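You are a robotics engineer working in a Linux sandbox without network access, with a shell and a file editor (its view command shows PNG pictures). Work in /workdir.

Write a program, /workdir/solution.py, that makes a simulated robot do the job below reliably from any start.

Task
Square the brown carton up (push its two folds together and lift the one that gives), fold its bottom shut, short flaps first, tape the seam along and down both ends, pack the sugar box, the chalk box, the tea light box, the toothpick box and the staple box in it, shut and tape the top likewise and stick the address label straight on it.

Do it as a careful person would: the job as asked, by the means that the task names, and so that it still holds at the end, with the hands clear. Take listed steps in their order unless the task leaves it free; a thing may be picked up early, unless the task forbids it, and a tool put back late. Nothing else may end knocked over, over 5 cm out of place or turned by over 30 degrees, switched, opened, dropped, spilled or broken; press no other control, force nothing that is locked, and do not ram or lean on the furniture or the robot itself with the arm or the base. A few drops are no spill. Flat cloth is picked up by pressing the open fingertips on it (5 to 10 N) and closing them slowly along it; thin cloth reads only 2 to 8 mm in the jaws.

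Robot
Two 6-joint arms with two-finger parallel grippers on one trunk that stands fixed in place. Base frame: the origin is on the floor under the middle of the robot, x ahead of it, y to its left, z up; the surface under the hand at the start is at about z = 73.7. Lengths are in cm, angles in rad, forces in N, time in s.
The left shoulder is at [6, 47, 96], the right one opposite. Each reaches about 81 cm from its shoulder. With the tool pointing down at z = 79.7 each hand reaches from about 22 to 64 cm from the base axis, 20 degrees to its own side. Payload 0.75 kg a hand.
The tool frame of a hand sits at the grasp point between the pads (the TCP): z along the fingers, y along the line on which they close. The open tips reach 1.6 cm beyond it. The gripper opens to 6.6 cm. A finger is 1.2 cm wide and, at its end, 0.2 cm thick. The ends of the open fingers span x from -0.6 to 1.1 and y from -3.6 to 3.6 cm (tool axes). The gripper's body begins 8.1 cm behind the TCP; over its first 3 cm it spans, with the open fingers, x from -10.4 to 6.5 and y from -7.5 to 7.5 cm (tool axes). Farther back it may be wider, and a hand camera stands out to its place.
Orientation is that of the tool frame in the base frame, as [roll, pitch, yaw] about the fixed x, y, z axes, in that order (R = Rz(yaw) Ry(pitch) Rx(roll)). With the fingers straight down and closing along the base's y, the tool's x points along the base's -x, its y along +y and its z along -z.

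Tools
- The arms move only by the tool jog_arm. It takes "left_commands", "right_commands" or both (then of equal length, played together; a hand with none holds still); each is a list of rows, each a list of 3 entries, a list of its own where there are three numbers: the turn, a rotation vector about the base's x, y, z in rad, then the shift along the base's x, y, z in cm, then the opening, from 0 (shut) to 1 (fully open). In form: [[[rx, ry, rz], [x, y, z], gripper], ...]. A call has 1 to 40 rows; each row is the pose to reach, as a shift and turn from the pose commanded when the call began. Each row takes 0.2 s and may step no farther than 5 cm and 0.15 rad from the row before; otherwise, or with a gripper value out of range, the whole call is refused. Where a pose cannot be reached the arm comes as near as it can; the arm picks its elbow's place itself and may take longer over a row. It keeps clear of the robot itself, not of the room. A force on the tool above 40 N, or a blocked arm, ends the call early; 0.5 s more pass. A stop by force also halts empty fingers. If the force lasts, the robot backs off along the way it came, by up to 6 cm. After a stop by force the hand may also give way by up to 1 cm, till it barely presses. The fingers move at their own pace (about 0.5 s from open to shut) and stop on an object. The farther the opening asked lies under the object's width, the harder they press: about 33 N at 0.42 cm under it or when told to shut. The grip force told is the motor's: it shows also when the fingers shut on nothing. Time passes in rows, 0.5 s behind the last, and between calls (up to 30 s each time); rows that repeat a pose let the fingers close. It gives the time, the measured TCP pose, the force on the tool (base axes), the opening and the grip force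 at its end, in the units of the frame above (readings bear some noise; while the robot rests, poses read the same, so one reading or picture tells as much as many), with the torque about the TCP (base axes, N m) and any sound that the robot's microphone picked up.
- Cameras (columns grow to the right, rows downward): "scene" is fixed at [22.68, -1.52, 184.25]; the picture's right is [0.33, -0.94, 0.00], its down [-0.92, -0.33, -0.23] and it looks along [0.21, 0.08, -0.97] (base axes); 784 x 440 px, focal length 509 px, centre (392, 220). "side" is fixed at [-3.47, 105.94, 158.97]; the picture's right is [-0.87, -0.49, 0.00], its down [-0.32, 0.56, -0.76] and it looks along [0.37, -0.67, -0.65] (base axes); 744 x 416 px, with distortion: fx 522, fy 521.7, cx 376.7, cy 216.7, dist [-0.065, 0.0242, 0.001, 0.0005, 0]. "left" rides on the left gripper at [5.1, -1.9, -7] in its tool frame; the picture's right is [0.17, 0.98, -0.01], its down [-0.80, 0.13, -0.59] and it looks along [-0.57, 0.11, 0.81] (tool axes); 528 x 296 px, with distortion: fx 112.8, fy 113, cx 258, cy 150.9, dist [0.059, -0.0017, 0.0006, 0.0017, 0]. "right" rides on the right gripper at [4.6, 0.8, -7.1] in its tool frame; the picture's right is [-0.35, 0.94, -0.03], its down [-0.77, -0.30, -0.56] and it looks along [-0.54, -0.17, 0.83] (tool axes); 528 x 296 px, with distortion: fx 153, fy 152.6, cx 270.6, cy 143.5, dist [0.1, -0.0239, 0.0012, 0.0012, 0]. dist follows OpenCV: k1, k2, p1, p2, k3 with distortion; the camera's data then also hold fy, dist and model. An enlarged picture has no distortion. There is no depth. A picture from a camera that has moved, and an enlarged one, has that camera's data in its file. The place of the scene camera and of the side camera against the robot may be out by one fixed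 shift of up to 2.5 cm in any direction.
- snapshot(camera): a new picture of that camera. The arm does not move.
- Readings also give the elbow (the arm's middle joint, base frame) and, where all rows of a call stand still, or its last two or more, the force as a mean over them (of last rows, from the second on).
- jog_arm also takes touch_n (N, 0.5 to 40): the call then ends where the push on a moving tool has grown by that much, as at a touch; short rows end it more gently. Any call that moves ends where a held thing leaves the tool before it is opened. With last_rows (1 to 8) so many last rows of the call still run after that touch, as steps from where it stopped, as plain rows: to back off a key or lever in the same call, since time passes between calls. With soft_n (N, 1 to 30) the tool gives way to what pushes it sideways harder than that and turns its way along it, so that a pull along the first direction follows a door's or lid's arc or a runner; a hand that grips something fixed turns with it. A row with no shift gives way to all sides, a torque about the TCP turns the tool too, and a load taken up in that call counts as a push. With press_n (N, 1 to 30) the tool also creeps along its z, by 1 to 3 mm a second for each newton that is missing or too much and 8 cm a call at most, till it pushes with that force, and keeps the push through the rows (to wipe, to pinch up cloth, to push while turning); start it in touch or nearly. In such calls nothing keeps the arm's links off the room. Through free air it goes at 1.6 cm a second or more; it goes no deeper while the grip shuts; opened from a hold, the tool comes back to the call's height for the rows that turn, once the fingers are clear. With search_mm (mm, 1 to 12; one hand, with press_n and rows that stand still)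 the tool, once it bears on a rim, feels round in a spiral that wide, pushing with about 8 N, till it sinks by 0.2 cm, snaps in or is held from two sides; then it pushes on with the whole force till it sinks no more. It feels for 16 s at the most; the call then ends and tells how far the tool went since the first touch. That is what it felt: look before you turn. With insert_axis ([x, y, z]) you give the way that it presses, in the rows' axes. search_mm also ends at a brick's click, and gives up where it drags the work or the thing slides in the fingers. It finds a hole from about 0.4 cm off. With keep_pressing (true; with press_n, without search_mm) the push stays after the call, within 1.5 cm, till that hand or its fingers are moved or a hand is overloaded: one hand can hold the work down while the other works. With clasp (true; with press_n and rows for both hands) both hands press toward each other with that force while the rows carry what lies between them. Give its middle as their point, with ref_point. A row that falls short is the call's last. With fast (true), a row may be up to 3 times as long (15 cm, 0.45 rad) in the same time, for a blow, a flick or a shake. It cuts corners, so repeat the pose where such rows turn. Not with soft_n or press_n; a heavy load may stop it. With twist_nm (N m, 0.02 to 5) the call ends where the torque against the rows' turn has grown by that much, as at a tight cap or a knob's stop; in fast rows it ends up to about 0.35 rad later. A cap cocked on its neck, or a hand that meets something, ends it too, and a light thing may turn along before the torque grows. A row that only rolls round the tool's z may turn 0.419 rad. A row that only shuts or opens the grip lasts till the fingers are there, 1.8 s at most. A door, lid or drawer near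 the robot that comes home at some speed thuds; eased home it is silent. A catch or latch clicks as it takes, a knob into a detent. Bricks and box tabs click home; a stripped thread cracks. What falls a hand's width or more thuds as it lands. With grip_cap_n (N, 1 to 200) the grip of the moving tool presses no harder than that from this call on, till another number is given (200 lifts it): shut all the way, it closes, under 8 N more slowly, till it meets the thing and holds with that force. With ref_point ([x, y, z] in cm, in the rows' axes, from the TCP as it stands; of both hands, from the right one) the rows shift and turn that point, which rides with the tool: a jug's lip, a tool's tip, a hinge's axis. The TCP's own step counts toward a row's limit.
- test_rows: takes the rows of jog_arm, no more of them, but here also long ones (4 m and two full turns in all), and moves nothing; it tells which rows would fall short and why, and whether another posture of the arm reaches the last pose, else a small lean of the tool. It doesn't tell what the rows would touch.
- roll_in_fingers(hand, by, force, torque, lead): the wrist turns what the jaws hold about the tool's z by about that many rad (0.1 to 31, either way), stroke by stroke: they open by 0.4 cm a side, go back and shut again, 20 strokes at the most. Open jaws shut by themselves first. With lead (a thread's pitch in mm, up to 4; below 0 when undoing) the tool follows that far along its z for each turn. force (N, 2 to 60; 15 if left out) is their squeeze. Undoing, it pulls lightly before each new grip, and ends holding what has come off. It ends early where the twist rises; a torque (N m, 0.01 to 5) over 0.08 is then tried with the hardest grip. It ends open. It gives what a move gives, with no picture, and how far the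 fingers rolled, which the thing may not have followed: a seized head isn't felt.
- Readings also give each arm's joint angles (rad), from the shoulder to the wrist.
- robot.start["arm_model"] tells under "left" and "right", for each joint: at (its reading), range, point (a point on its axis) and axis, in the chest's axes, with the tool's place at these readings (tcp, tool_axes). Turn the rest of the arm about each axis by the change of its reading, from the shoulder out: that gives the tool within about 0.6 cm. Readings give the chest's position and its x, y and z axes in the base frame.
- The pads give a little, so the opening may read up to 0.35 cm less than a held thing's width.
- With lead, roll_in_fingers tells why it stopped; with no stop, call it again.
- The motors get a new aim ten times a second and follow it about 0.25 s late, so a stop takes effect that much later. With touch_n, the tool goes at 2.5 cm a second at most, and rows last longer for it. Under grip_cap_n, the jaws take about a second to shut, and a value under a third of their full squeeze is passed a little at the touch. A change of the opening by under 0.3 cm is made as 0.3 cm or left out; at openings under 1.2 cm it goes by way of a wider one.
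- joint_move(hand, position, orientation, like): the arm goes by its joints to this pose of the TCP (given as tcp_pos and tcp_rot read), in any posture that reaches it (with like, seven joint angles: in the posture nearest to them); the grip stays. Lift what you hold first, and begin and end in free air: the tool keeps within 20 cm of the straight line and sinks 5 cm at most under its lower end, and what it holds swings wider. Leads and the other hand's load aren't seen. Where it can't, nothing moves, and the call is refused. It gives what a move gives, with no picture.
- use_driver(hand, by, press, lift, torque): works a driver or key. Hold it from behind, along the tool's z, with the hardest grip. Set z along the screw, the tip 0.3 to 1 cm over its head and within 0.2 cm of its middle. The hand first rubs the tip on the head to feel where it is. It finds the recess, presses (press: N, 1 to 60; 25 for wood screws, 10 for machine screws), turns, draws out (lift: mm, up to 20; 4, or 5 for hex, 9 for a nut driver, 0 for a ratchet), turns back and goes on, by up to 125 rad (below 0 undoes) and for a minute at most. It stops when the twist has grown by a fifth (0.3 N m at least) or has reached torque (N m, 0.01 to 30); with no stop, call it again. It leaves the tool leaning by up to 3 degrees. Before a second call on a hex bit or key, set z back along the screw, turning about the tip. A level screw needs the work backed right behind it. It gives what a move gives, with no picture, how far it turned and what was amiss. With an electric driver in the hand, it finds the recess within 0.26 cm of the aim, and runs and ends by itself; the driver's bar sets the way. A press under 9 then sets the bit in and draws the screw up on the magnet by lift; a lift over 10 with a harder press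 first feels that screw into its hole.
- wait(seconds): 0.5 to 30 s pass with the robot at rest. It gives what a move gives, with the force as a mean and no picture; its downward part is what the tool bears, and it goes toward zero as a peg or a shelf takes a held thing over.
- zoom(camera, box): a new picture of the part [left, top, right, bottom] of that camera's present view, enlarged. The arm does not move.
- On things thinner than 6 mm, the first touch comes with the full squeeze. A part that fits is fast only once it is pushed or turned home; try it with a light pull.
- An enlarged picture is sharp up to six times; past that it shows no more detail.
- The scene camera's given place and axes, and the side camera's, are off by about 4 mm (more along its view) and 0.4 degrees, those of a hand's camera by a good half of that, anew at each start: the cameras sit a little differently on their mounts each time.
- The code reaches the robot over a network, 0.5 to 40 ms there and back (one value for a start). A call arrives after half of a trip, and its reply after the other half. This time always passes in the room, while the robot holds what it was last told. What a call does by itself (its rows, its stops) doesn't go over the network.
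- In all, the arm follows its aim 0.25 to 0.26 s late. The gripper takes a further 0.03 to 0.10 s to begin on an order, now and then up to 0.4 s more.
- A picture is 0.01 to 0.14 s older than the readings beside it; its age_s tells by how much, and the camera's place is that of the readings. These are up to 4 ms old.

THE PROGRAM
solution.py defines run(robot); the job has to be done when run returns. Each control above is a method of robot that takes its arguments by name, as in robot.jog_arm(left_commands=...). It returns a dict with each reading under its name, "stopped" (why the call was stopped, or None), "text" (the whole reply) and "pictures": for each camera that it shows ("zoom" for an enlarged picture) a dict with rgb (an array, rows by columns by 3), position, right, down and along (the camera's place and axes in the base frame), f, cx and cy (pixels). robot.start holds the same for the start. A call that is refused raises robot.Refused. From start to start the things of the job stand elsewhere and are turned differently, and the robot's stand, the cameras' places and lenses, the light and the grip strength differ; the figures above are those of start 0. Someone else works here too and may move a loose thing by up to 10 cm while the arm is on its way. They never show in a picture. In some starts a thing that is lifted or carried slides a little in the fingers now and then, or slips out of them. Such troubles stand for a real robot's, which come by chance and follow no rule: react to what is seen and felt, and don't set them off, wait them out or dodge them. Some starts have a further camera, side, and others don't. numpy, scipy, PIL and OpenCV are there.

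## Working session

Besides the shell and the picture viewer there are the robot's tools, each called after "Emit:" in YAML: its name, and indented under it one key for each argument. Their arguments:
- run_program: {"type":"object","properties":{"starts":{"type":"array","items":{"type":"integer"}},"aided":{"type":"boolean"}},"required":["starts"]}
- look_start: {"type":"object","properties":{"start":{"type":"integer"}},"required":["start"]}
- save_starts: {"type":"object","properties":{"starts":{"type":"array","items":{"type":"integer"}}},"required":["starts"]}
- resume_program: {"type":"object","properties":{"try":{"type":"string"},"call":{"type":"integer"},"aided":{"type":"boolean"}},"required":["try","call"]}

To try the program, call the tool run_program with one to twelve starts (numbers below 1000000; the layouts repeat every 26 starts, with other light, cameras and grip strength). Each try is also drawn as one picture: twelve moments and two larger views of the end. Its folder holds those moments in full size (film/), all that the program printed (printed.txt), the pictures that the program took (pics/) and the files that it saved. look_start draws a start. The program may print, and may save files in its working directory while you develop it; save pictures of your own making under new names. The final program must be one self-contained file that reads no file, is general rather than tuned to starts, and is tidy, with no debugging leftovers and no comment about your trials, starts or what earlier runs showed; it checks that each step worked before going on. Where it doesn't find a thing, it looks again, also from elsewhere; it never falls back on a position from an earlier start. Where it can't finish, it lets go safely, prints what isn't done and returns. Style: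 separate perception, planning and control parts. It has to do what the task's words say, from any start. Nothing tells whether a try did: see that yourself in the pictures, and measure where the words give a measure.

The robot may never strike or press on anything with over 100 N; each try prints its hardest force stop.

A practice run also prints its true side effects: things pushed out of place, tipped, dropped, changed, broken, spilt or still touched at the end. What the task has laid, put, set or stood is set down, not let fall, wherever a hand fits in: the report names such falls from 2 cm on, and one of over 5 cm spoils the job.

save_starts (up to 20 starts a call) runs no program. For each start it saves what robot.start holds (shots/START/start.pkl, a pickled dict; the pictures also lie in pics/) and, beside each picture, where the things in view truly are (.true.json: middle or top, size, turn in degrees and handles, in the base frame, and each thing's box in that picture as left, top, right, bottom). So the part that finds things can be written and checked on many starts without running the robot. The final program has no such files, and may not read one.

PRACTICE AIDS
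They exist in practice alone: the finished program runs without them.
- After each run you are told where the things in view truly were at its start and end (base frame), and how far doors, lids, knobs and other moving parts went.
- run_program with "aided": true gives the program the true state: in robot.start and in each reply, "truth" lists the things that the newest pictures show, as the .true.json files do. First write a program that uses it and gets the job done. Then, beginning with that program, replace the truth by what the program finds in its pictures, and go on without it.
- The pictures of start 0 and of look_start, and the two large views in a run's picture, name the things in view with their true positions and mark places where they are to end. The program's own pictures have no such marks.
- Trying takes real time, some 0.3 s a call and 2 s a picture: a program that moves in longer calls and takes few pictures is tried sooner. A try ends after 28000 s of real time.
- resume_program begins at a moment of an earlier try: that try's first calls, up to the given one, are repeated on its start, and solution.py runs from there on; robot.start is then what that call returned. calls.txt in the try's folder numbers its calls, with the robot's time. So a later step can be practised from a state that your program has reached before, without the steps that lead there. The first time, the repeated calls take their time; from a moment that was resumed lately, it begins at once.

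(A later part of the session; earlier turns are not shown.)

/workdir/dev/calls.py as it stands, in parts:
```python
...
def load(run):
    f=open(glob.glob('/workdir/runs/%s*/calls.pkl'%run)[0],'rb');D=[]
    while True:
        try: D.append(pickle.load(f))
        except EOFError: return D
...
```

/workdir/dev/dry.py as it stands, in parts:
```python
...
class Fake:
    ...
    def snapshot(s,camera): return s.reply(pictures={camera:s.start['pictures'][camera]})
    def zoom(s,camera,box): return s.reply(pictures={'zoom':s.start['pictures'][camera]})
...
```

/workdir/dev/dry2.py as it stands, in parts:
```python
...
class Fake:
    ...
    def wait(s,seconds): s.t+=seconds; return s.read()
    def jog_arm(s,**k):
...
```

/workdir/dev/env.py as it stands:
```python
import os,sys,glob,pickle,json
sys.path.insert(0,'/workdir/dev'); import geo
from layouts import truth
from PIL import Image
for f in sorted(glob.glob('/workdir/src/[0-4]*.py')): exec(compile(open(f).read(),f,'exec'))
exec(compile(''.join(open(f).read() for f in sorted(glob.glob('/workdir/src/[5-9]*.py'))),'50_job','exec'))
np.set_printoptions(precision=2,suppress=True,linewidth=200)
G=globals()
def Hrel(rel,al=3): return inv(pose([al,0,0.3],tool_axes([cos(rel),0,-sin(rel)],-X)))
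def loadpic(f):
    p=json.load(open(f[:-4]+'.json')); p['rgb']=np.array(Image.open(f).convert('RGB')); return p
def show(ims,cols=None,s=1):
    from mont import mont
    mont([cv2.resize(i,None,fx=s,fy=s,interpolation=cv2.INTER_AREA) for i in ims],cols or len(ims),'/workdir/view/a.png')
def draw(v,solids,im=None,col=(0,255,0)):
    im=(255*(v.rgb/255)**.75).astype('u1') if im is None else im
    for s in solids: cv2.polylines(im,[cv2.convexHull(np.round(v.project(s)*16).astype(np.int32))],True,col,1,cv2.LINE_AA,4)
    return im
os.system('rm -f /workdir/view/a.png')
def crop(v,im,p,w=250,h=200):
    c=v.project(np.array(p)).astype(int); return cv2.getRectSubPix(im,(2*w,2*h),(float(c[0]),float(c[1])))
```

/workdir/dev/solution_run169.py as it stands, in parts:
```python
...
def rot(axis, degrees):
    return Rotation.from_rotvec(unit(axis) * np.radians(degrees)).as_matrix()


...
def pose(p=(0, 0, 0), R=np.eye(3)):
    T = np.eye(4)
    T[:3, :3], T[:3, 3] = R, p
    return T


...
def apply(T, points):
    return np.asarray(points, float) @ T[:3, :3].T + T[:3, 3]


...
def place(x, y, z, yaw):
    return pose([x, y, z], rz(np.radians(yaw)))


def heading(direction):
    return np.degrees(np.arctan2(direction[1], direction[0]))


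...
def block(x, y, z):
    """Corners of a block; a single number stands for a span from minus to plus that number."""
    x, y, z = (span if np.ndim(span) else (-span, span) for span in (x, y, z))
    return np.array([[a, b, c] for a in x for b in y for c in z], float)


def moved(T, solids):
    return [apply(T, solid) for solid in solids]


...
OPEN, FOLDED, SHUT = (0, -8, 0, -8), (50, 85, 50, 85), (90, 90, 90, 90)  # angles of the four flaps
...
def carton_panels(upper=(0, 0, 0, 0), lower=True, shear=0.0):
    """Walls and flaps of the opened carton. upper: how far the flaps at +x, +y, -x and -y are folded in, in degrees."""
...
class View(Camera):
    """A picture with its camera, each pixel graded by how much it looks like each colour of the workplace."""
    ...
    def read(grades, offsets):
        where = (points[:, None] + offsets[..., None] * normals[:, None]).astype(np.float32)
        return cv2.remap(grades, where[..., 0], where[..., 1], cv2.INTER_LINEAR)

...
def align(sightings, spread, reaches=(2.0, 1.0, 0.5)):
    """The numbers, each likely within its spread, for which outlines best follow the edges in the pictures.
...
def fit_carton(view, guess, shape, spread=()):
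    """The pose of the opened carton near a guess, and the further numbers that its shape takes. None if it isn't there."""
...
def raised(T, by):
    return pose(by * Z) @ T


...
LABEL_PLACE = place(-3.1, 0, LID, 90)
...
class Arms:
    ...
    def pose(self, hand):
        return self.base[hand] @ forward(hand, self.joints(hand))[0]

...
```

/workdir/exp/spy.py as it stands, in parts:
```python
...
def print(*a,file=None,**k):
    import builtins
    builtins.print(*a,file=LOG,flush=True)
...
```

```bash
cd /workdir; sed -n 693,708p runs/169_start1108/calls.txt; head -3 runs/169_start1108/calls.txt; cat exp/spy.py | head -70; grep -n "label" runs/168_start1065/log.txt | head; ls runs/168_start1065/ck*; sed -n 1,110p src/50_job.py
```

```text
693 1444.2 s jog_arm
694 1445.0 s jog_arm
695 1445.8 s jog_arm
696 1445.8 s zoom
697 1445.9 s zoom
698 1448.8 s jog_arm
699 1455.6 s jog_arm
700 1457.8 s jog_arm
701 1459.3 s jog_arm
702 1460.7 s jog_arm
703 1462.3 s jog_arm
704 1463.9 s jog_arm
705 1468.0 s jog_arm
706 1475.1 s jog_arm
707 1476.5 s jog_arm
708 1478.0 s jog_arm
1 0.8 s joint_move
2 1.6 s joint_move
3 8.8 s jog_arm

import pickle, os, glob, traceback, sys, time
from PIL import Image
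np.set_printoptions(precision=1, suppress=True, linewidth=160)
LOG=open('log.txt','a'); FAKE=os.getcwd()=='/tmp/dry'
def log(*a): print(*(('%.1f'%x if isinstance(x,float) else x) for x in a),file=LOG,flush=True)
class Spy:
    def __init__(s,robot):
        s.r,s.start,s.Refused,s.n,s.truth,s.k=robot,robot.start,robot.Refused,0,{},0; s.note(robot.start); s.job=None
    def note(s,r):
        s.fresh={t['name']:t for t in r.get('truth',[])}; last=s.__dict__.setdefault('last',{}); A=s.job.arms if s.__dict__.get('job') else None
        for n in (*BOXES,'red tape gun','brown carton','label feeder'):
            if n in s.fresh and A and 'left_tcp_pos' in r:
                p=np.array(s.fresh[n]['centre']); d=min(np.linalg.norm(p-r[h+'_tcp_pos']) for h in HANDS); far=d>(5 if n in BOXES else 20)
                rel=apply(inv(pose(r['left_tcp_pos'],Rotation.from_euler('xyz',r['left_tcp_rot']).as_matrix())),p); held=n in BOXES and d<4 and r['left_finger_force']>5 and r['left_opening']>2
                if n in last:
                    q,f,rl,hl=last[n]
                    if far and f and np.linalg.norm(p-q)>1.5 and (n not in BOXES or n in s.job.work.boxes) and not any(x.name=='set_box_aside' and 'blend' in (x.line or '') for x in traceback.extract_stack()): log('MOVED#%d'%s.n,n,q,p)
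                    if held and hl and np.linalg.norm(rel-rl)>1.8: log('SLID#%d'%s.n,n,rel-rl)
                last[n]=(p,far,rel,held)
        s.truth.update(s.fresh)
    def __getattr__(s,name):
        def call(**k):
            r=getattr(s.r,name)(**k); s.n+=1; s.note(r)
            if name in('jog_arm','joint_move','wait') and s.job:
                A=s.job.arms; A.reading=r; o=['#%d'%s.n]
                for h in HANDS:
                    if h+'_commands' in k: o+=[h[0],A.tip(h),'e',A.tip(h)-apply(A.aim[h],TIP),'F',np.round(r[h+'_force']).astype(int),'o',r[h+'_opening']]
                log(*o,*(['R',s.job.roller()] if s.__dict__.get('gunlog') and 'right_commands' in k else []),s.state())
                ex=[l for l in r['text'].split('\n') if not l.startswith(('clock','left_','right_','chest','left joints','right joints','stops so far','stopped in'))]
                if ex or r['stopped']: log('  !%d'%s.n,(r['stopped'] or '')[:90],*ex,*([np.round(A.joints(h)-A.zero[h],2).tolist() for h in HANDS] if 'out of' in r['text'] else []))
            return r
        return call
    def state(s):
        c=s.fresh.get('brown carton')
        a={''.join(w[0] for w in n.split()[2:4]):t['now'] for n,t in s.fresh.items() if 'now' in t}
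        t=s.fresh.get('address label')
        if t and c and t['centre'][2]>c['centre'][2]+4 and np.linalg.norm(np.subtract(t['centre'],c['centre']))<20: return '| L%s %d t%d C%s %d'%(np.array(t['centre']),t['yaw'],t['tilt'],np.array(c['centre']),c['yaw']+90)
        return '| '+' '.join('%s%.0f'%kv for kv in sorted(a.items()) if abs(kv[1])>1.5 and kv[0] not in('bw','rw'))+(' C%s %d %d'%(np.array(c['centre']),c['yaw'],c['tilt']) if c else '')
def keep(v,name,solids=()):
    SPY.k+=1; im=np.ascontiguousarray((255*(v.rgb/255)**.75).astype('u1'))
    for s in solids: cv2.polylines(im,[cv2.convexHull(np.round(v.project(s)*16).astype(np.int32))],True,(0,255,0),1,cv2.LINE_AA,4)
    Image.fromarray(im).save('v%04d_%s.png'%(SPY.n,name))
_View=View.__init__
def _v(s,picture,correction=pose(),grey=None,fingers=()):
    _View(s,picture,correction,grey,fingers)
    if SPY.job is not None and not(grey is not None and picture is _v.__dict__.get('pic')):
        _v.pic=picture; SPY.view=s; pickle.dump((picture,correction.copy(),grey,dict(SPY.truth),dict(SPY.fresh),{k:v for k,v in SPY.job.arms.reading.items() if k!='pictures'},SPY.job.arms.solids(),both(SPY.job.arms.pose)),open('p%04d.pkl'%SPY.n,'wb'))
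View.__init__=_v
_fc=fit_carton
def fit_carton(view,guess,shape,spread=()):
    r=_fc(view,guess,shape,spread); keep(view,'carton',moved(r[0],shape(*r[1])) if r else moved(guess,shape(*[0]*len(spread))))
    if r:
        c=SPY.fresh.get('brown carton'); D=inv(guess)@r[0]; e=''
        if c and SPY.job.carton is not None: E=inv(r[0])@place(*c['centre'],c['yaw']+90); e='err %.1f %.1f %.0f'%(E[0,3]-7.7*np.sign(E[0,3]),E[1,3],wrap(heading(E[:3,0]),180))
        if apart(guess,r[0])>3.5 or c and SPY.job.carton is not None and abs(r[0][2,3]-SPY.job.work.table)>3 and np.hypot(abs(E[0,3])-7.7,E[1,3])>1.4: log('  fit#%d'%SPY.n,D[:2,3],'%.0f'%heading(D[:3,0]),np.round(r[1]).astype(int),e,SPY.state().split(' C')[0])
    else: log('  fit#%d None'%SPY.n,SPY.state())
    return r
def side(name,p,size=45):
    if 'side' not in SPY.cams: return
    C=SPY.cams['side']; d=np.asarray(p)-C['position']; z=d@C['along']; u,v=C['cx']+C['f']*d@C['right']/z,C['cy']+C['f']*d@C['down']/z; h=C['f']*size/z/2
    im=SPY.zoom(camera='side',box=[int(max(0,u-h)),int(max(0,v-h)),int(min(744,u+h)),int(min(416,v+h))])['pictures']['zoom']['rgb']; m=(im.shape[1]-520)//2
    Image.fromarray((255*(im[:,m:m+520]/255)**.7).astype('u1')).save('v%04d_%s.png'%(SPY.n,name))
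def ck(name):
    j=SPY.job; strip=lambda o:{k:v for k,v in o.__dict__.items() if k not in('robot','arms','sight','r','job','start','Refused','view','overview','work')}
    a=strip(j.arms); a['reading']={k:v for k,v in a['reading'].items() if k!='pictures'}
    pickle.dump((strip(j),a,strip(j.sight),strip(SPY),j.work.__dict__),open('ck_%d.pkl'%SPY.n,'wb')); log('CK',name,SPY.n,'t=%d'%j.arms.reading['clock'])
def begin(robot,at=None):
    global SPY
    SPY=Spy(robot)
620:CK stick_label 723 t=1559
632:label [-3.  -0.9  5. ] 3.0 [84.2, 84.3]
runs/168_start1065/ck_143.pkl
runs/168_start1065/ck_206.pkl
runs/168_start1065/ck_299.pkl
runs/168_start1065/ck_515.pkl
runs/168_start1065/ck_566.pkl
runs/168_start1065/ck_65.pkl
runs/168_start1065/ck_670.pkl
runs/168_start1065/ck_723.pkl
runs/168_start1065/ck_741.pkl


CARRYING_TRIES = 7  # for steps in which a thing may slip out of the fingers


def check(condition, failure):
    if not condition:
        raise Halt(failure)


class Job:
    """The steps of the job."""

    def __init__(self, robot):
        self.arms, self.work = Arms(robot), Workplace()
        self.sight, self.overview = Sight(robot, self.arms), None
        self.flat = self.tube = self.carton = self.bench = self.gun_home = self.gun_hold = self.gun_seat = self.taken_at = None
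        self.foot, self.far_flap, self.failed_slides, self.leg_rise, self.handled = LONG_HINGE + FLAP, 0, 0, 0.0, set()

    # Moving about, and recovering from a failed step

    def travel(self, load=(), tries=3, **paths):
        """Brings the hands through free air to the beginnings of their paths."""
        arms, blocks = self.arms, self.work.solids()
        for hand in set(HANDS) - set(paths):
            blocks = blocks + moved(arms.base[hand], arm_solids(hand, arms.joints(hand), arms.opening(hand)))
        for hand in paths:
            if arms.adrift[hand]:
                arms.restart(hand)
        routes = {hand: route(hand, arms.solve(hand, arms.aim[hand], arms.joints(hand)), [arms.own_pose(hand, T) for T in path],
                              arms.gap[hand], moved(inv(arms.base[hand]), blocks), load) for hand, path in paths.items()}
        try:
            arms.follow(**routes)
        except FellShort:
            check(tries > 1, "an arm could not get to its place")
            self.travel(load, tries - 1, **paths)

    def park(self, *hands):
        away = {hand: [parked(hand)] for hand in hands or HANDS if apart(self.arms.aim[hand], parked(hand)) > 4}
        if away:
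            self.travel(**away)

    def let_go(self):
        """Eases off, sets down what the hands carry and takes them out of the way."""
        arms = self.arms
        with suppress(Halt):
            arms.move(**both(arms.pose), push=both(lambda _: 0 * Z))
        for hand in HANDS:
            with suppress(Halt):
                self.withdraw(hand)
        with suppress(Halt):
            self.park()

    def withdraw(self, hand):
        arms, work = self.arms, self.work
        gun = hand == "right" and self.gun_hold is not None and self.holds_gun()
        box = hand == "left" and arms.gap[hand] + 3 < arms.opening(hand)
        if not gun and not box:
            arms.burden[hand], arms.contact[hand] = (0.0, TIP), TIP
            if arms.opening(hand) > 0.08:  # shut on nothing, the fingers stay so: in opening, one could slip under something
                arms.go(hand, gap=min(arms.opening(hand) + 2, FULL_OPENING), hold=2)
        if apart(arms.aim[hand], parked(hand)) > 4:
            with suppress(Halt):
                arms.go(hand, way_out(hand, arms.aim[hand], 5.0, work.solids()), speed=6)
            arms.draw_in(hand)
        if gun:
            self.park("left")
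            self.put_gun(bench_room(work))
        elif box:
            self.travel(left=[raised(self.taken_at, 4.5), self.taken_at], load=[block(5, 2.6, 3)])
            self.set_box_down(self.taken_at)

    def persist(self, step, look=None, tries=3):
        """Does a step. Where it fails, lets go, looks how things stand and begins it anew."""
        for _ in range(tries - 1):
            try:
                return step()
            except Halt as failure:
                print(f"Trying again: {failure}.")
                self.let_go()
                if look:
                    look()
        return step()

    # Finding the things

    def look_over_table(self):
        self.park()
        self.overview = self.sight.overview()
        return self.overview

    def views(self):
        yield self.overview
        yield self.look_over_table()
        for hand, y in product(HANDS, (45, 15)):
            self.travel(**{hand: [pose([38, SIDE[hand] * y, 104], DOWN)]})
            view = self.sight.from_hand(hand)
            self.park()
            yield view

    def seek(self, name, find):
        """Finds a thing in the latest overview, else in a new one, else from the hands."""
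        return first((T for T in map(find, self.views()) if T is not None), f"the {name} is nowhere to be seen")

    def spot_box(self, name, view):
        work = self.work
        covered = view.plan(view.paint(work.solids("table", "platform", "sign", *BOXES)), work.table + BOXES[name][0][2])
        return find_box(view, name, work.table, work.top > covered, name in self.handled)

    def seek_boxes(self, names):
```

```bash
cd /workdir; sed -n 1,110p src/32_plan_tape.py; sed -n 110,180p src/50_job.py
```

```text
GUN_GRIP, GUN_GAP, GUN_WEIGHT, GUN_BALANCE = np.array([4.3, 0.0, -0.4]), 4.8, 3.0, np.array([12.0, 1.0, 0.0])
TAPING_HOLD = pose([5.2, 0, 0], tool_axes([cos(100), 0, -sin(100)], -X))
ON_WALL, ON_LID = HALF_LENGTH + BOARD + ROLLER_RADIUS, LID + ROLLER_RADIUS


def gun_grip(angle, yaw=0, aside=0.0):
    """The tool's pose in the gun's frame, with the fingers at an angle to the way from the handle to the roller."""
    return pose(GUN_GRIP + 0.15 * aside * Y, rot(X, -7 * aside) @ rot(Z, yaw) @ tool_axes([cos(angle), 0, -sin(angle)], -X))


def gun_lift(work, gun, torque=LIFTING_TORQUE):
    """The right hand's path from the handle of the lying gun up to where the gun hangs free; None if it is out of reach."""
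    def path(aside, angle, yaw):
        grip, hanging = gun @ gun_grip(angle, yaw, aside), raised(gun @ pose(3 * aside * Y) @ gun_grip(60, yaw), 12)
        return [grip, blend(grip, hanging, 0.5), hanging, raised(hanging, 14)]

    paths = [path(*how) for how in product((0, 1, -1, 1.8, -1.8), (80, 60), (0, 6, -6, 12, -12))]
    paths = [path for path in paths
             if reachable("right", path, (GUN_WEIGHT / 2, TIP), torque=torque - 0.3) and handy("right", path[0])
             and reachable("right", path[-1:], gun_burden(gun_grip(25)), torque=torque)]
    return max(paths, key=lambda path: min(0.9, clearance(path[:3], GUN_GAP, work.solids("gun", "table"))), default=None)


def free_to_lift(work, gun, room=0.2, torque=LIFTING_TORQUE):
    """Whether the right hand has the room and the strength to take a gun that lies so."""
    path = gun_lift(work, gun, torque)
    return bool(path) and clearance(path, GUN_GAP, work.solids("gun", "table")) > room


def aloft(bearing, pitch):
    """The right hand high over the table, pitched up from pointing down toward its bracket's bearing."""
    return pose([42, -32, 106 + pitch / 9], rot(Z, bearing) @ rot(Y, -pitch) @ DOWN)


def rolling(y, z, lean, skew=0):
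    """The gun in the carton's frame, its roller over the seam and its handle leaning toward +y."""
    return at([0, y, z], rot(Y, skew) @ rot(X, -lean) @ np.column_stack([-Z, -Y, -X]), ROLLER)


def rolled(*points):
    """Poses of the gun, in fine steps, through points that each give y, z, lean and skew."""
    steps = [np.linspace(a, b, int(abs(b[2] - a[2]) / 9) + 2)[1:] for a, b in zip(points, points[1:])]
    return [rolling(*point) for point in np.vstack([points[:1], *steps])]


def first_leg(work, carton, hold, room, torque):
    """Points up the end wall at which the tape begins, with the gun as square to it as may be; None if the hand lacks the room."""
    for lean, skew, lowest in product((-80, -66, -61), (0, 7, 14), (-0.7, 0)):
        leg = [(-ON_WALL, 2.5 + up, np.clip(lean - 2.5 * up, -80, -61), skew) for up in np.linspace(lowest, 2.6, 3)]
        guns = [carton @ pose(-back * Y) @ rolling(*point) for point in leg for back in (0, 1.8)]
        if apply(guns[0], GUN_ROLL)[:, 2].min() > work.table + 0.7 \
                and reachable("right", [gun @ hold for gun in guns], gun_burden(hold), torque=torque) \
                and clearance([gun @ hold for gun in guns], 2.0, work.solids("carton", "table", "gun"), gun_load(hold)) > room:
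            return leg
    return None


def seam_hold(carton):
    """The open left hand's path down till a fingertip is on each long flap, near the seam's end, and its path away."""
    def paths(yaw):
        held = at([0, 7.5, LID], rot(Z, yaw) @ tool_axes([0, -1, -1], -Z), [-0.6, 0, 1.6])
        return [[carton @ pose([0, y, up]) @ held for y, up in way]
                for way in (((0, 10), (0, 5), (0, 2), (0, -0.4)), np.linspace((0, 1.5), (8, 12), 5))]

    return max(map(paths, (-22, -26, -30, -14, -6)), key=lambda ways: min(0.06, best_margin("left", ways[0] + ways[1])))


def wall_push(out, up=0.0):
    """The open left hand with its fingertips at the end wall."""
    return at([0, HALF_LENGTH + BOARD + out, up + 1.5], tool_axes([0, -sin(28), -cos(28)], Z), [-0.6, 0, 1.6])


def lid_hold(carton, up, aside=5.8):
    """The shut left hand on the far long flap, leaning away from the seam and, the farther off the carton is, toward its shoulder."""
    slant = np.interp(np.linalg.norm((carton[:3, 3] - SHOULDER["left"])[:2]), [69, 75], [34, 48])
    on_edge = rot(Z, 27)  # a flat fingertip cuts into the card
    R = rot(Y, 23 + slant / 2) @ tool_axes([0, -sin(slant), -cos(slant)], Z) @ on_edge
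    return carton @ at([aside, 1 + aside, LID + up], R, [1.1, 0, 1.6])


def gun_burden(hold):
    return GUN_WEIGHT, apply(inv(hold), GUN_BALANCE)


def gun_load(hold):
    return [apply(inv(hold), lattice(GUN_BLOCKS, 3))]


def dangling_load(tool):
    """The points, in the tool's frame, of a gun that may have swung straight down from the fingers."""
    return [lattice([block(4, 4, (-20.5, 0))], 4) @ tool[:3, :3]]


def bench_margin(work, gun):
    """How much room the lying gun, and the hand that takes it, have to spare beside the carton at its bench."""
    return min(distance(apply(gun, lattice(GUN_BLOCKS, 2.5)), round_bench(work, 0)) - 2,
               (distance(apply(gun, [GUN_GRIP]), round_bench(work, 0)) - 11) / 2)


def gun_spots(work, home, room=()):
    """Free places where the gun can lie and be taken again: the safest first and, of those, the nearest to a home."""
    points, blocks = lattice(GUN_BLOCKS, 2.5), work.solids("gun", "table")
    options = sorted(product(range(-24, 19, 2), range(-36, 13, 2), range(-60, 61, 12)),
                     key=lambda how: np.hypot(*how[:2]) + abs(how[2]) / 8)
    for (borne, limits), (x, y, turn) in product((([GUN_ROLL, GUN_ROLLER], (0.8, 10.2)), ([GUN_ROLL], (0.6, 10.4))), options):
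        spot = pose([x, y, 0]) @ home @ GUN_MIDDLE @ place(0, 0, 0, turn) @ inv(GUN_MIDDLE)
        if distance(apply(spot, points), blocks) > 0.8 and distance(apply(spot, points), work.carton + list(room)) > 1.5 \
                and work.bears(moved(spot, borne)) and free_to_lift(work, spot, *limits) \
    def seek_boxes(self, names):
        self.work.boxes = {name: self.seek(name, partial(self.spot_box, name)) for name in names}

    def locate_gun(self):
        self.look_over_table()
        self.work.gun = self.seek("tape gun", lambda view: find_gun(view, self.work.table))
        return self.work.gun

    def survey(self):
        """Finds all things while the carton lies flat."""
        work = self.work
        self.look_over_table()
        self.flat = self.seek("carton", lambda view: find_flat_carton(view, *((74, 3) if work.table is None else (work.table,))))
        work.table, work.carton = self.flat[2, 3], [apply(self.flat, FLAT_CARTON)]
        work.gun = self.seek("tape gun", lambda view: find_gun(view, work.table))
        work.label = self.seek("label", lambda view: find_label(view, work.table))
        work.feeder = moved(work.label, [FEEDER, LABEL_END])
        work.top = find_table(self.overview, work.table, work.solids("table", "platform", "sign", *BOXES))
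        self.seek_boxes(BOXES)
        others = self.overview.paint([apply(T, box_corners(name) * 1.2) for name, T in work.boxes.items()] + work.feeder)
        work.sign = find_sign(self.overview, work.table, work.top > self.overview.plan(others, work.table))

    def flat_unmoved(self):
        now = fit_flat_carton(self.sight.look(self.work.carton), self.flat, 0.001)
        if now is not None and apart(now, self.flat) < 0.4:
            return True
        self.survey()
        return False

    def measure_arm(self, hand):
        looks, before = [], self.flat
        for T in viewpoints(hand, before[:3, 3], self.work.solids()):
            self.travel(**{hand: [T]})
            self.arms.call("wait", seconds=0.5)
            looks.append((self.arms.joints(hand), self.sight.from_hand(hand).hide([apply(self.work.gun, GUN_ROLL)], 2)))
        self.park()
        return fit_arm(hand, looks, before) if self.flat_unmoved() else None

    def find_carton(self, guess, shape, spread=()):
        """Looks at the opened carton, which should be near the guess and have this shape. None if it isn't so."""
        for margin in (7, 18):
            view = self.sight.look(moved(guess, shape(*[0] * len(spread))), margin)
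            found = fit_carton(view, guess, shape, spread)
            if found and apart(found[0], guess) < margin - 2:
                self.work.carton = moved(found[0], shape(*found[1]))
                return found
        return None

    def see_gape(self):
        """Finds the carton that has been opened at its folds, and returns the angle by which it stands open."""
        self.work.carton = [apply(self.flat, block(12.7, 17.8, (0, 16)))]
        self.park()
        found = fit_gaping_carton(self.sight.look(self.work.carton, 9), self.flat)
        check(found, "the carton does not lie where it was opened")
        self.flat, angle = found
        return angle

    def see_tube(self, guess, bottom_open=True):
        """Finds the carton that lies on a long wall, and checks that it is square."""
        def tube(shear):
            return moved(raised(lying(pose()), HALF_WIDTH * (cos(shear) - 1)), carton_panels(lower=bottom_open, shear=shear))

        self.work.carton = moved(guess, tube(0))
        self.park()
        found = self.find_carton(guess, tube, [10])
        check(found and abs(found[1][0]) < 20, "the carton does not lie square")
        self.tube = found[0]

    def expect_carton(self, carton, flaps):
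        self.carton, self.work.carton = carton, moved(carton, carton_panels(flaps, self.foot > LID + 1))
```

```bash
cd /workdir; sed -n 110,150p src/32_plan_tape.py; cat > solution.py <<'E'
import numpy as np
def run(robot):
    c=robot.snapshot(camera='scene')['pictures']['scene']
    d=np.array([41,5,86.])-c['position']; z=d@c['along']; u,v=c['cx']+c['f']*d@c['right']/z,c['cy']+c['f']*d@c['down']/z; h=c['f']*22/z
    def look(): robot.zoom(camera='scene',box=[int(u-h*1.4),int(v-h*.8),int(u+h*1.4),int(v+h*.8)])
    def say(r): print(r['right_tcp_pos'],r['right_tcp_rot'],r['right_force'],r['right_opening'],r.get('stopped'))
    say(robot.start); look()
    say(robot.wait(seconds=8)); look()
    say(robot.jog_arm(right_commands=[[[0,0,0],[0,0,.6*i],0] for i in range(1,10)])); look()
    say(robot.jog_arm(right_commands=[[[0,0,-.07],[0,0,-.6*i],0] for i in range(0,10)])); look()
E
```

```text
                and work.bears(moved(spot, borne)) and free_to_lift(work, spot, *limits) \
                and clearance(gun_lift(work, spot), GUN_GAP, work.carton) > 2.5:
            yield spot


def gun_place(work, home, room):
    """Where to lay the gun: near its home and outside some room or, failing that, as little inside it as may be."""
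    for spot in gun_spots(work, home, room):
        return spot
    return max(gun_spots(work, home), key=lambda spot: distance(apply(spot, lattice(GUN_BLOCKS, 2.5)), room), default=home)


def tearing_off(tool, carton):
    """The right hand's way up from the carton's second end and back over it, on which the outstretched arm need not rise."""
    wrist = apply(tool, -HAND_LENGTH * Z)
    path = [pose(wrist, rot(carton[:3, 1], -angle)) @ pose(-wrist) @ tool for angle in range(8, 41, 8)]
    return path + [swung("right", path[-1], -by * carton[:3, 1]) for by in (5, 10, 15)]


def last_leg(work, carton, hold, room, torque):
    """Points from over the seam's end round the edge and down the end wall; None if the hand lacks the room or the strength."""
    for skew, lean in product((4, 8, 12, 16), (96, 91, 86)):
        leg = [(11, ON_LID + 1.2, 14, 0), (13.6, 7.2, 60, skew), (ON_WALL + 1, 5, lean, skew), (ON_WALL, 5, lean, skew),
               (ON_WALL, 1.8, lean, skew)]
        path = [carton @ rolling(*point) @ hold for point in [(-1, ON_LID, 10, 0), *leg]]
        if clearance([raised(path[-1], -0.6)], 2.0, work.solids("carton", "gun"), gun_load(hold)) > room \
                and reachable("right", path, gun_burden(hold), torque=torque):
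            return leg
    return None


def finishing_place(work, carton, hold, at_a_pinch=False):
    """The nearest place to which the carton can be pushed so that the gun reaches down its second end; None if there is none."""
    def workable(goal):
        return distance(apply(goal, body), others) > 1.2 and clearance([lid_hold(goal, 0)], 0.0, others) > 1 \
            and reachable("left", [lid_hold(goal, 3), lid_hold(goal, -2, 2)]) \
            and reachable("right", [pivoting("right", goal, 0, 2.5, 4, 50, 12)], margin=0.1)

    body, others = lattice([block(8, 11, LID)], 3), work.solids("carton", "table", "gun")
    goals = [carton @ pose(rot(Z, curve * far / 2) @ (-far * Y), rot(Z, curve * far))
             for curve, far in product((0, -0.3, 0.3, -0.6, 0.6), range(2, 39))]
```

Emit:
resume_program:
  try: "169_start1108"
  call: 698

```text
start 1108: the program ran to its end; ended at 1462 s after 8 calls; force stops 0; side effects: branch label is still touched; branch carton back is still touched; branch carton back top is still touched; picture: runs/170_start1108/film.png
truly, at the start (base frame, cm): brown carton middle [47.4, 14.0, 73.3], turned -100.0 degrees; sugar box middle [67.3, 17.7, 74.9], turned 91.0 degrees; brown carton inside top [43.0, 14.7, 80.9], turned -100.0 degrees; chalk box middle [39.8, 37.4, 74.2], turned 96.0 degrees; tea light box middle [31.5, 13.1, 74.8], turned 86.0 degrees; toothpick box middle [34.0, 28.6, 74.8], turned -34.0 degrees; staple box middle [52.9, 45.8, 74.4], turned -88.0 degrees; address label middle [55.0, -39.7, 80.6], turned -110.0 degrees; brown carton back bottom flap middle [36.1, 0.6, 74.2], turned to 0.0 degrees (shut 90.0, open 0.0); brown carton back wall middle [44.9, -0.8, 74.2], turned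 to 178.0 degrees (shut 90.0, open 0.0); brown carton back top flap middle [53.6, -2.3, 74.2], turned to 0.0 degrees (shut 90.0, open 0.0); brown carton front bottom flap middle [38.6, 15.4, 73.3], turned to 0.0 degrees (shut 90.0, open 0.0); brown carton left bottom flap middle [39.5, 18.3, 73.9], turned to 0.0 degrees (shut 90.0, open 0.0); red tape gun middle [45.4, -24.2, 76.0], turned 10.0 degrees; brown carton left wall middle [47.9, 16.9, 73.9], turned to 2.0 degrees (shut 90.0, open 0.0); brown carton front top flap middle [56.1, 12.5, 73.3], turned to 0.0 degrees (shut 90.0, open 0.0)
truly, at the end (base frame, cm): brown carton middle [45.1, 12.2, 78.3], turned -39.0 degrees; sugar box middle [39.7, 5.8, 75.2], turned -129.0 degrees; brown carton inside top [40.3, 6.2, 73.9], turned -39.0 degrees; chalk box middle [39.3, 6.1, 78.1], turned 51.0 degrees; tea light box middle [44.3, 1.3, 75.5], turned 41.0 degrees; toothpick box middle [33.4, 10.3, 75.5], turned -128.0 degrees; staple box middle [41.1, 7.7, 80.5], turned -129.0 degrees; address label middle [38.6, 3.5, 84.8], turned 47.0 degrees; brown carton back top flap middle [38.0, 3.0, 83.4], turned to 90.3 degrees (shut 90.0, open 0.0); brown carton right top flap middle [45.7, 1.8, 83.0], turned to 90.0 degrees (shut 90.0, open 0.0); brown carton back wall middle [35.7, 0.0, 78.3], turned to 91.0 degrees (shut 90.0, open 0.0); brown carton right wall middle [48.7, -0.6, 78.3], turned to 89.0 degrees (shut 90.0, open 0.0); brown carton front top flap middle [42.7, 9.2, 83.4], turned to 90.3 degrees (shut 90.0, open 0.0); brown carton back bottom flap middle [38.0, 3.0, 73.3], turned to 90.0 degrees (shut 90.0, open 0.0); brown carton left top flap middle [35.0, 10.4, 83.0], turned to 90.0 degrees (shut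 90.0, open 0.0); brown carton front bottom flap middle [42.7, 9.2, 73.3], turned to 90.0 degrees (shut 90.0, open 0.0)
truly, parts that move: brown carton back bottom flap turns from 90 (shut) to 0 (open) degrees: 0 at the start, -0.2 to 90.3 on the way, 90 at the end; brown carton back wall turns from 90 (shut) to 0 (open) degrees: 178 at the start, 45 to 178 on the way, 91 at the end; brown carton back top flap turns from 90 (shut) to 0 (open) degrees: 0 at the start, -96 to 90.3 on the way, 90.3 at the end; brown carton front bottom flap turns from 90 (shut) to 0 (open) degrees: 0 at the start, 0 to 90.3 on the way, 90 at the end; brown carton left bottom flap turns from 90 (shut) to 0 (open) degrees: 0 at the start, -14.2 to 124.1 on the way, 89.7 at the end; brown carton left wall turns from 90 (shut) to 0 (open) degrees: 2 at the start, 2 to 135 on the way, 89 at the end; brown carton front top flap turns from 90 (shut) to 0 (open) degrees: 0 at the start, -4.8 to 90.3 on the way, 90.3 at the end; brown carton left top flap turns from 90 (shut) to 0 (open) degrees: 0 at the start, -13.2 to 122.4 on the way, 90 at the end
[37.33, -0.73, 85.23] [-1.599, -0.103, 0.241] [-6.6, -5.1, 11.1] 0.0 None
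[37.34, -0.73, 85.23] [-1.599, -0.103, 0.241] [-5.4, -4.0, 10.3] 0.0 None
[37.51, -0.86, 88.57] [-1.618, -0.066, 0.235] [5.1, 3.2, -3.6] 0.0 None
[37.73, -1.04, 84.86] [-1.608, -0.087, 0.162] [-5.1, -6.7, 8.3] 0.0 None
```

```bash
cd /workdir; cp dev/solution_run169.py solution.py; ls runs/170_start1108/pics | tail -12; cat > /tmp/lab5.py <<'E'
exec(open('/workdir/dev/env.py').read())
D=[d for d in pickle.load(open('/tmp/lab.pkl','rb')) if d[0]=='169_start1108'][0]
name,p,g,c0,e,old,h=D
def hanging(roll,pitch,b1,b2):
    T=pose([-5.7,0,0],rot(X,roll)@rot(Y,pitch)); out=[]
    for b in (b1,b2,0):
        out.append(apply(T,block((0,3.8),3.8,0.0))); T=T@pose([3.8,0,0],rot(Y,b))
    return out
ims=[]
for f,up in zip(sorted(glob.glob('/workdir/runs/170_start1108/pics/*_zoom.png'))[-4:],(1.4,1.4,5,1.2)):
    p=loadpic(f); v=View(p,grey=g); over=raised(c0@LABEL_PLACE,up)
    c=fit_carton(v,c0,lambda:carton_panels(SHUT,False))[0]
    white=cv2.morphologyEx(v.colour['white'],cv2.MORPH_CLOSE,np.ones((7,7)))
    def model(x,y,yaw,roll,pitch,b1,b2,z): return moved(over@place(x,y,z,yaw),hanging(5+roll,1+pitch,12+b1,4+b2))
    n,ag=align([(v,white,1-white,model)],[2,2,15,15,8,20,8,1],(1.5,0.8,0.4)); print(n,ag,heading(c[:3,1])-heading(c0[:3,1]))
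    ims.append(draw(v,model(*n)))
show(ims,2,.8)
E
python3 /tmp/lab5.py
```

```text
758_scene.json
758_scene.png
759_zoom.json
759_zoom.png
761_zoom.json
761_zoom.png
763_zoom.json
763_zoom.png
765_zoom.json
765_zoom.png
[ 0.67  0.06  0.93  1.82  0.35 -1.   -0.5   0.74] 36.0 0.6955193326812434
[ 0.66  0.06  0.99  1.86  0.36 -1.1  -0.5   0.75] 36.0 0.7118644290342786
[0.5  0.15 1.01 4.68 0.07 1.82 0.07 0.55] 36.0 0.6879910880384728
[-0.16 -0.2  -3.57  1.   -0.25 -3.35 -1.27  0.7 ] 36.0 1.310927064659893
```

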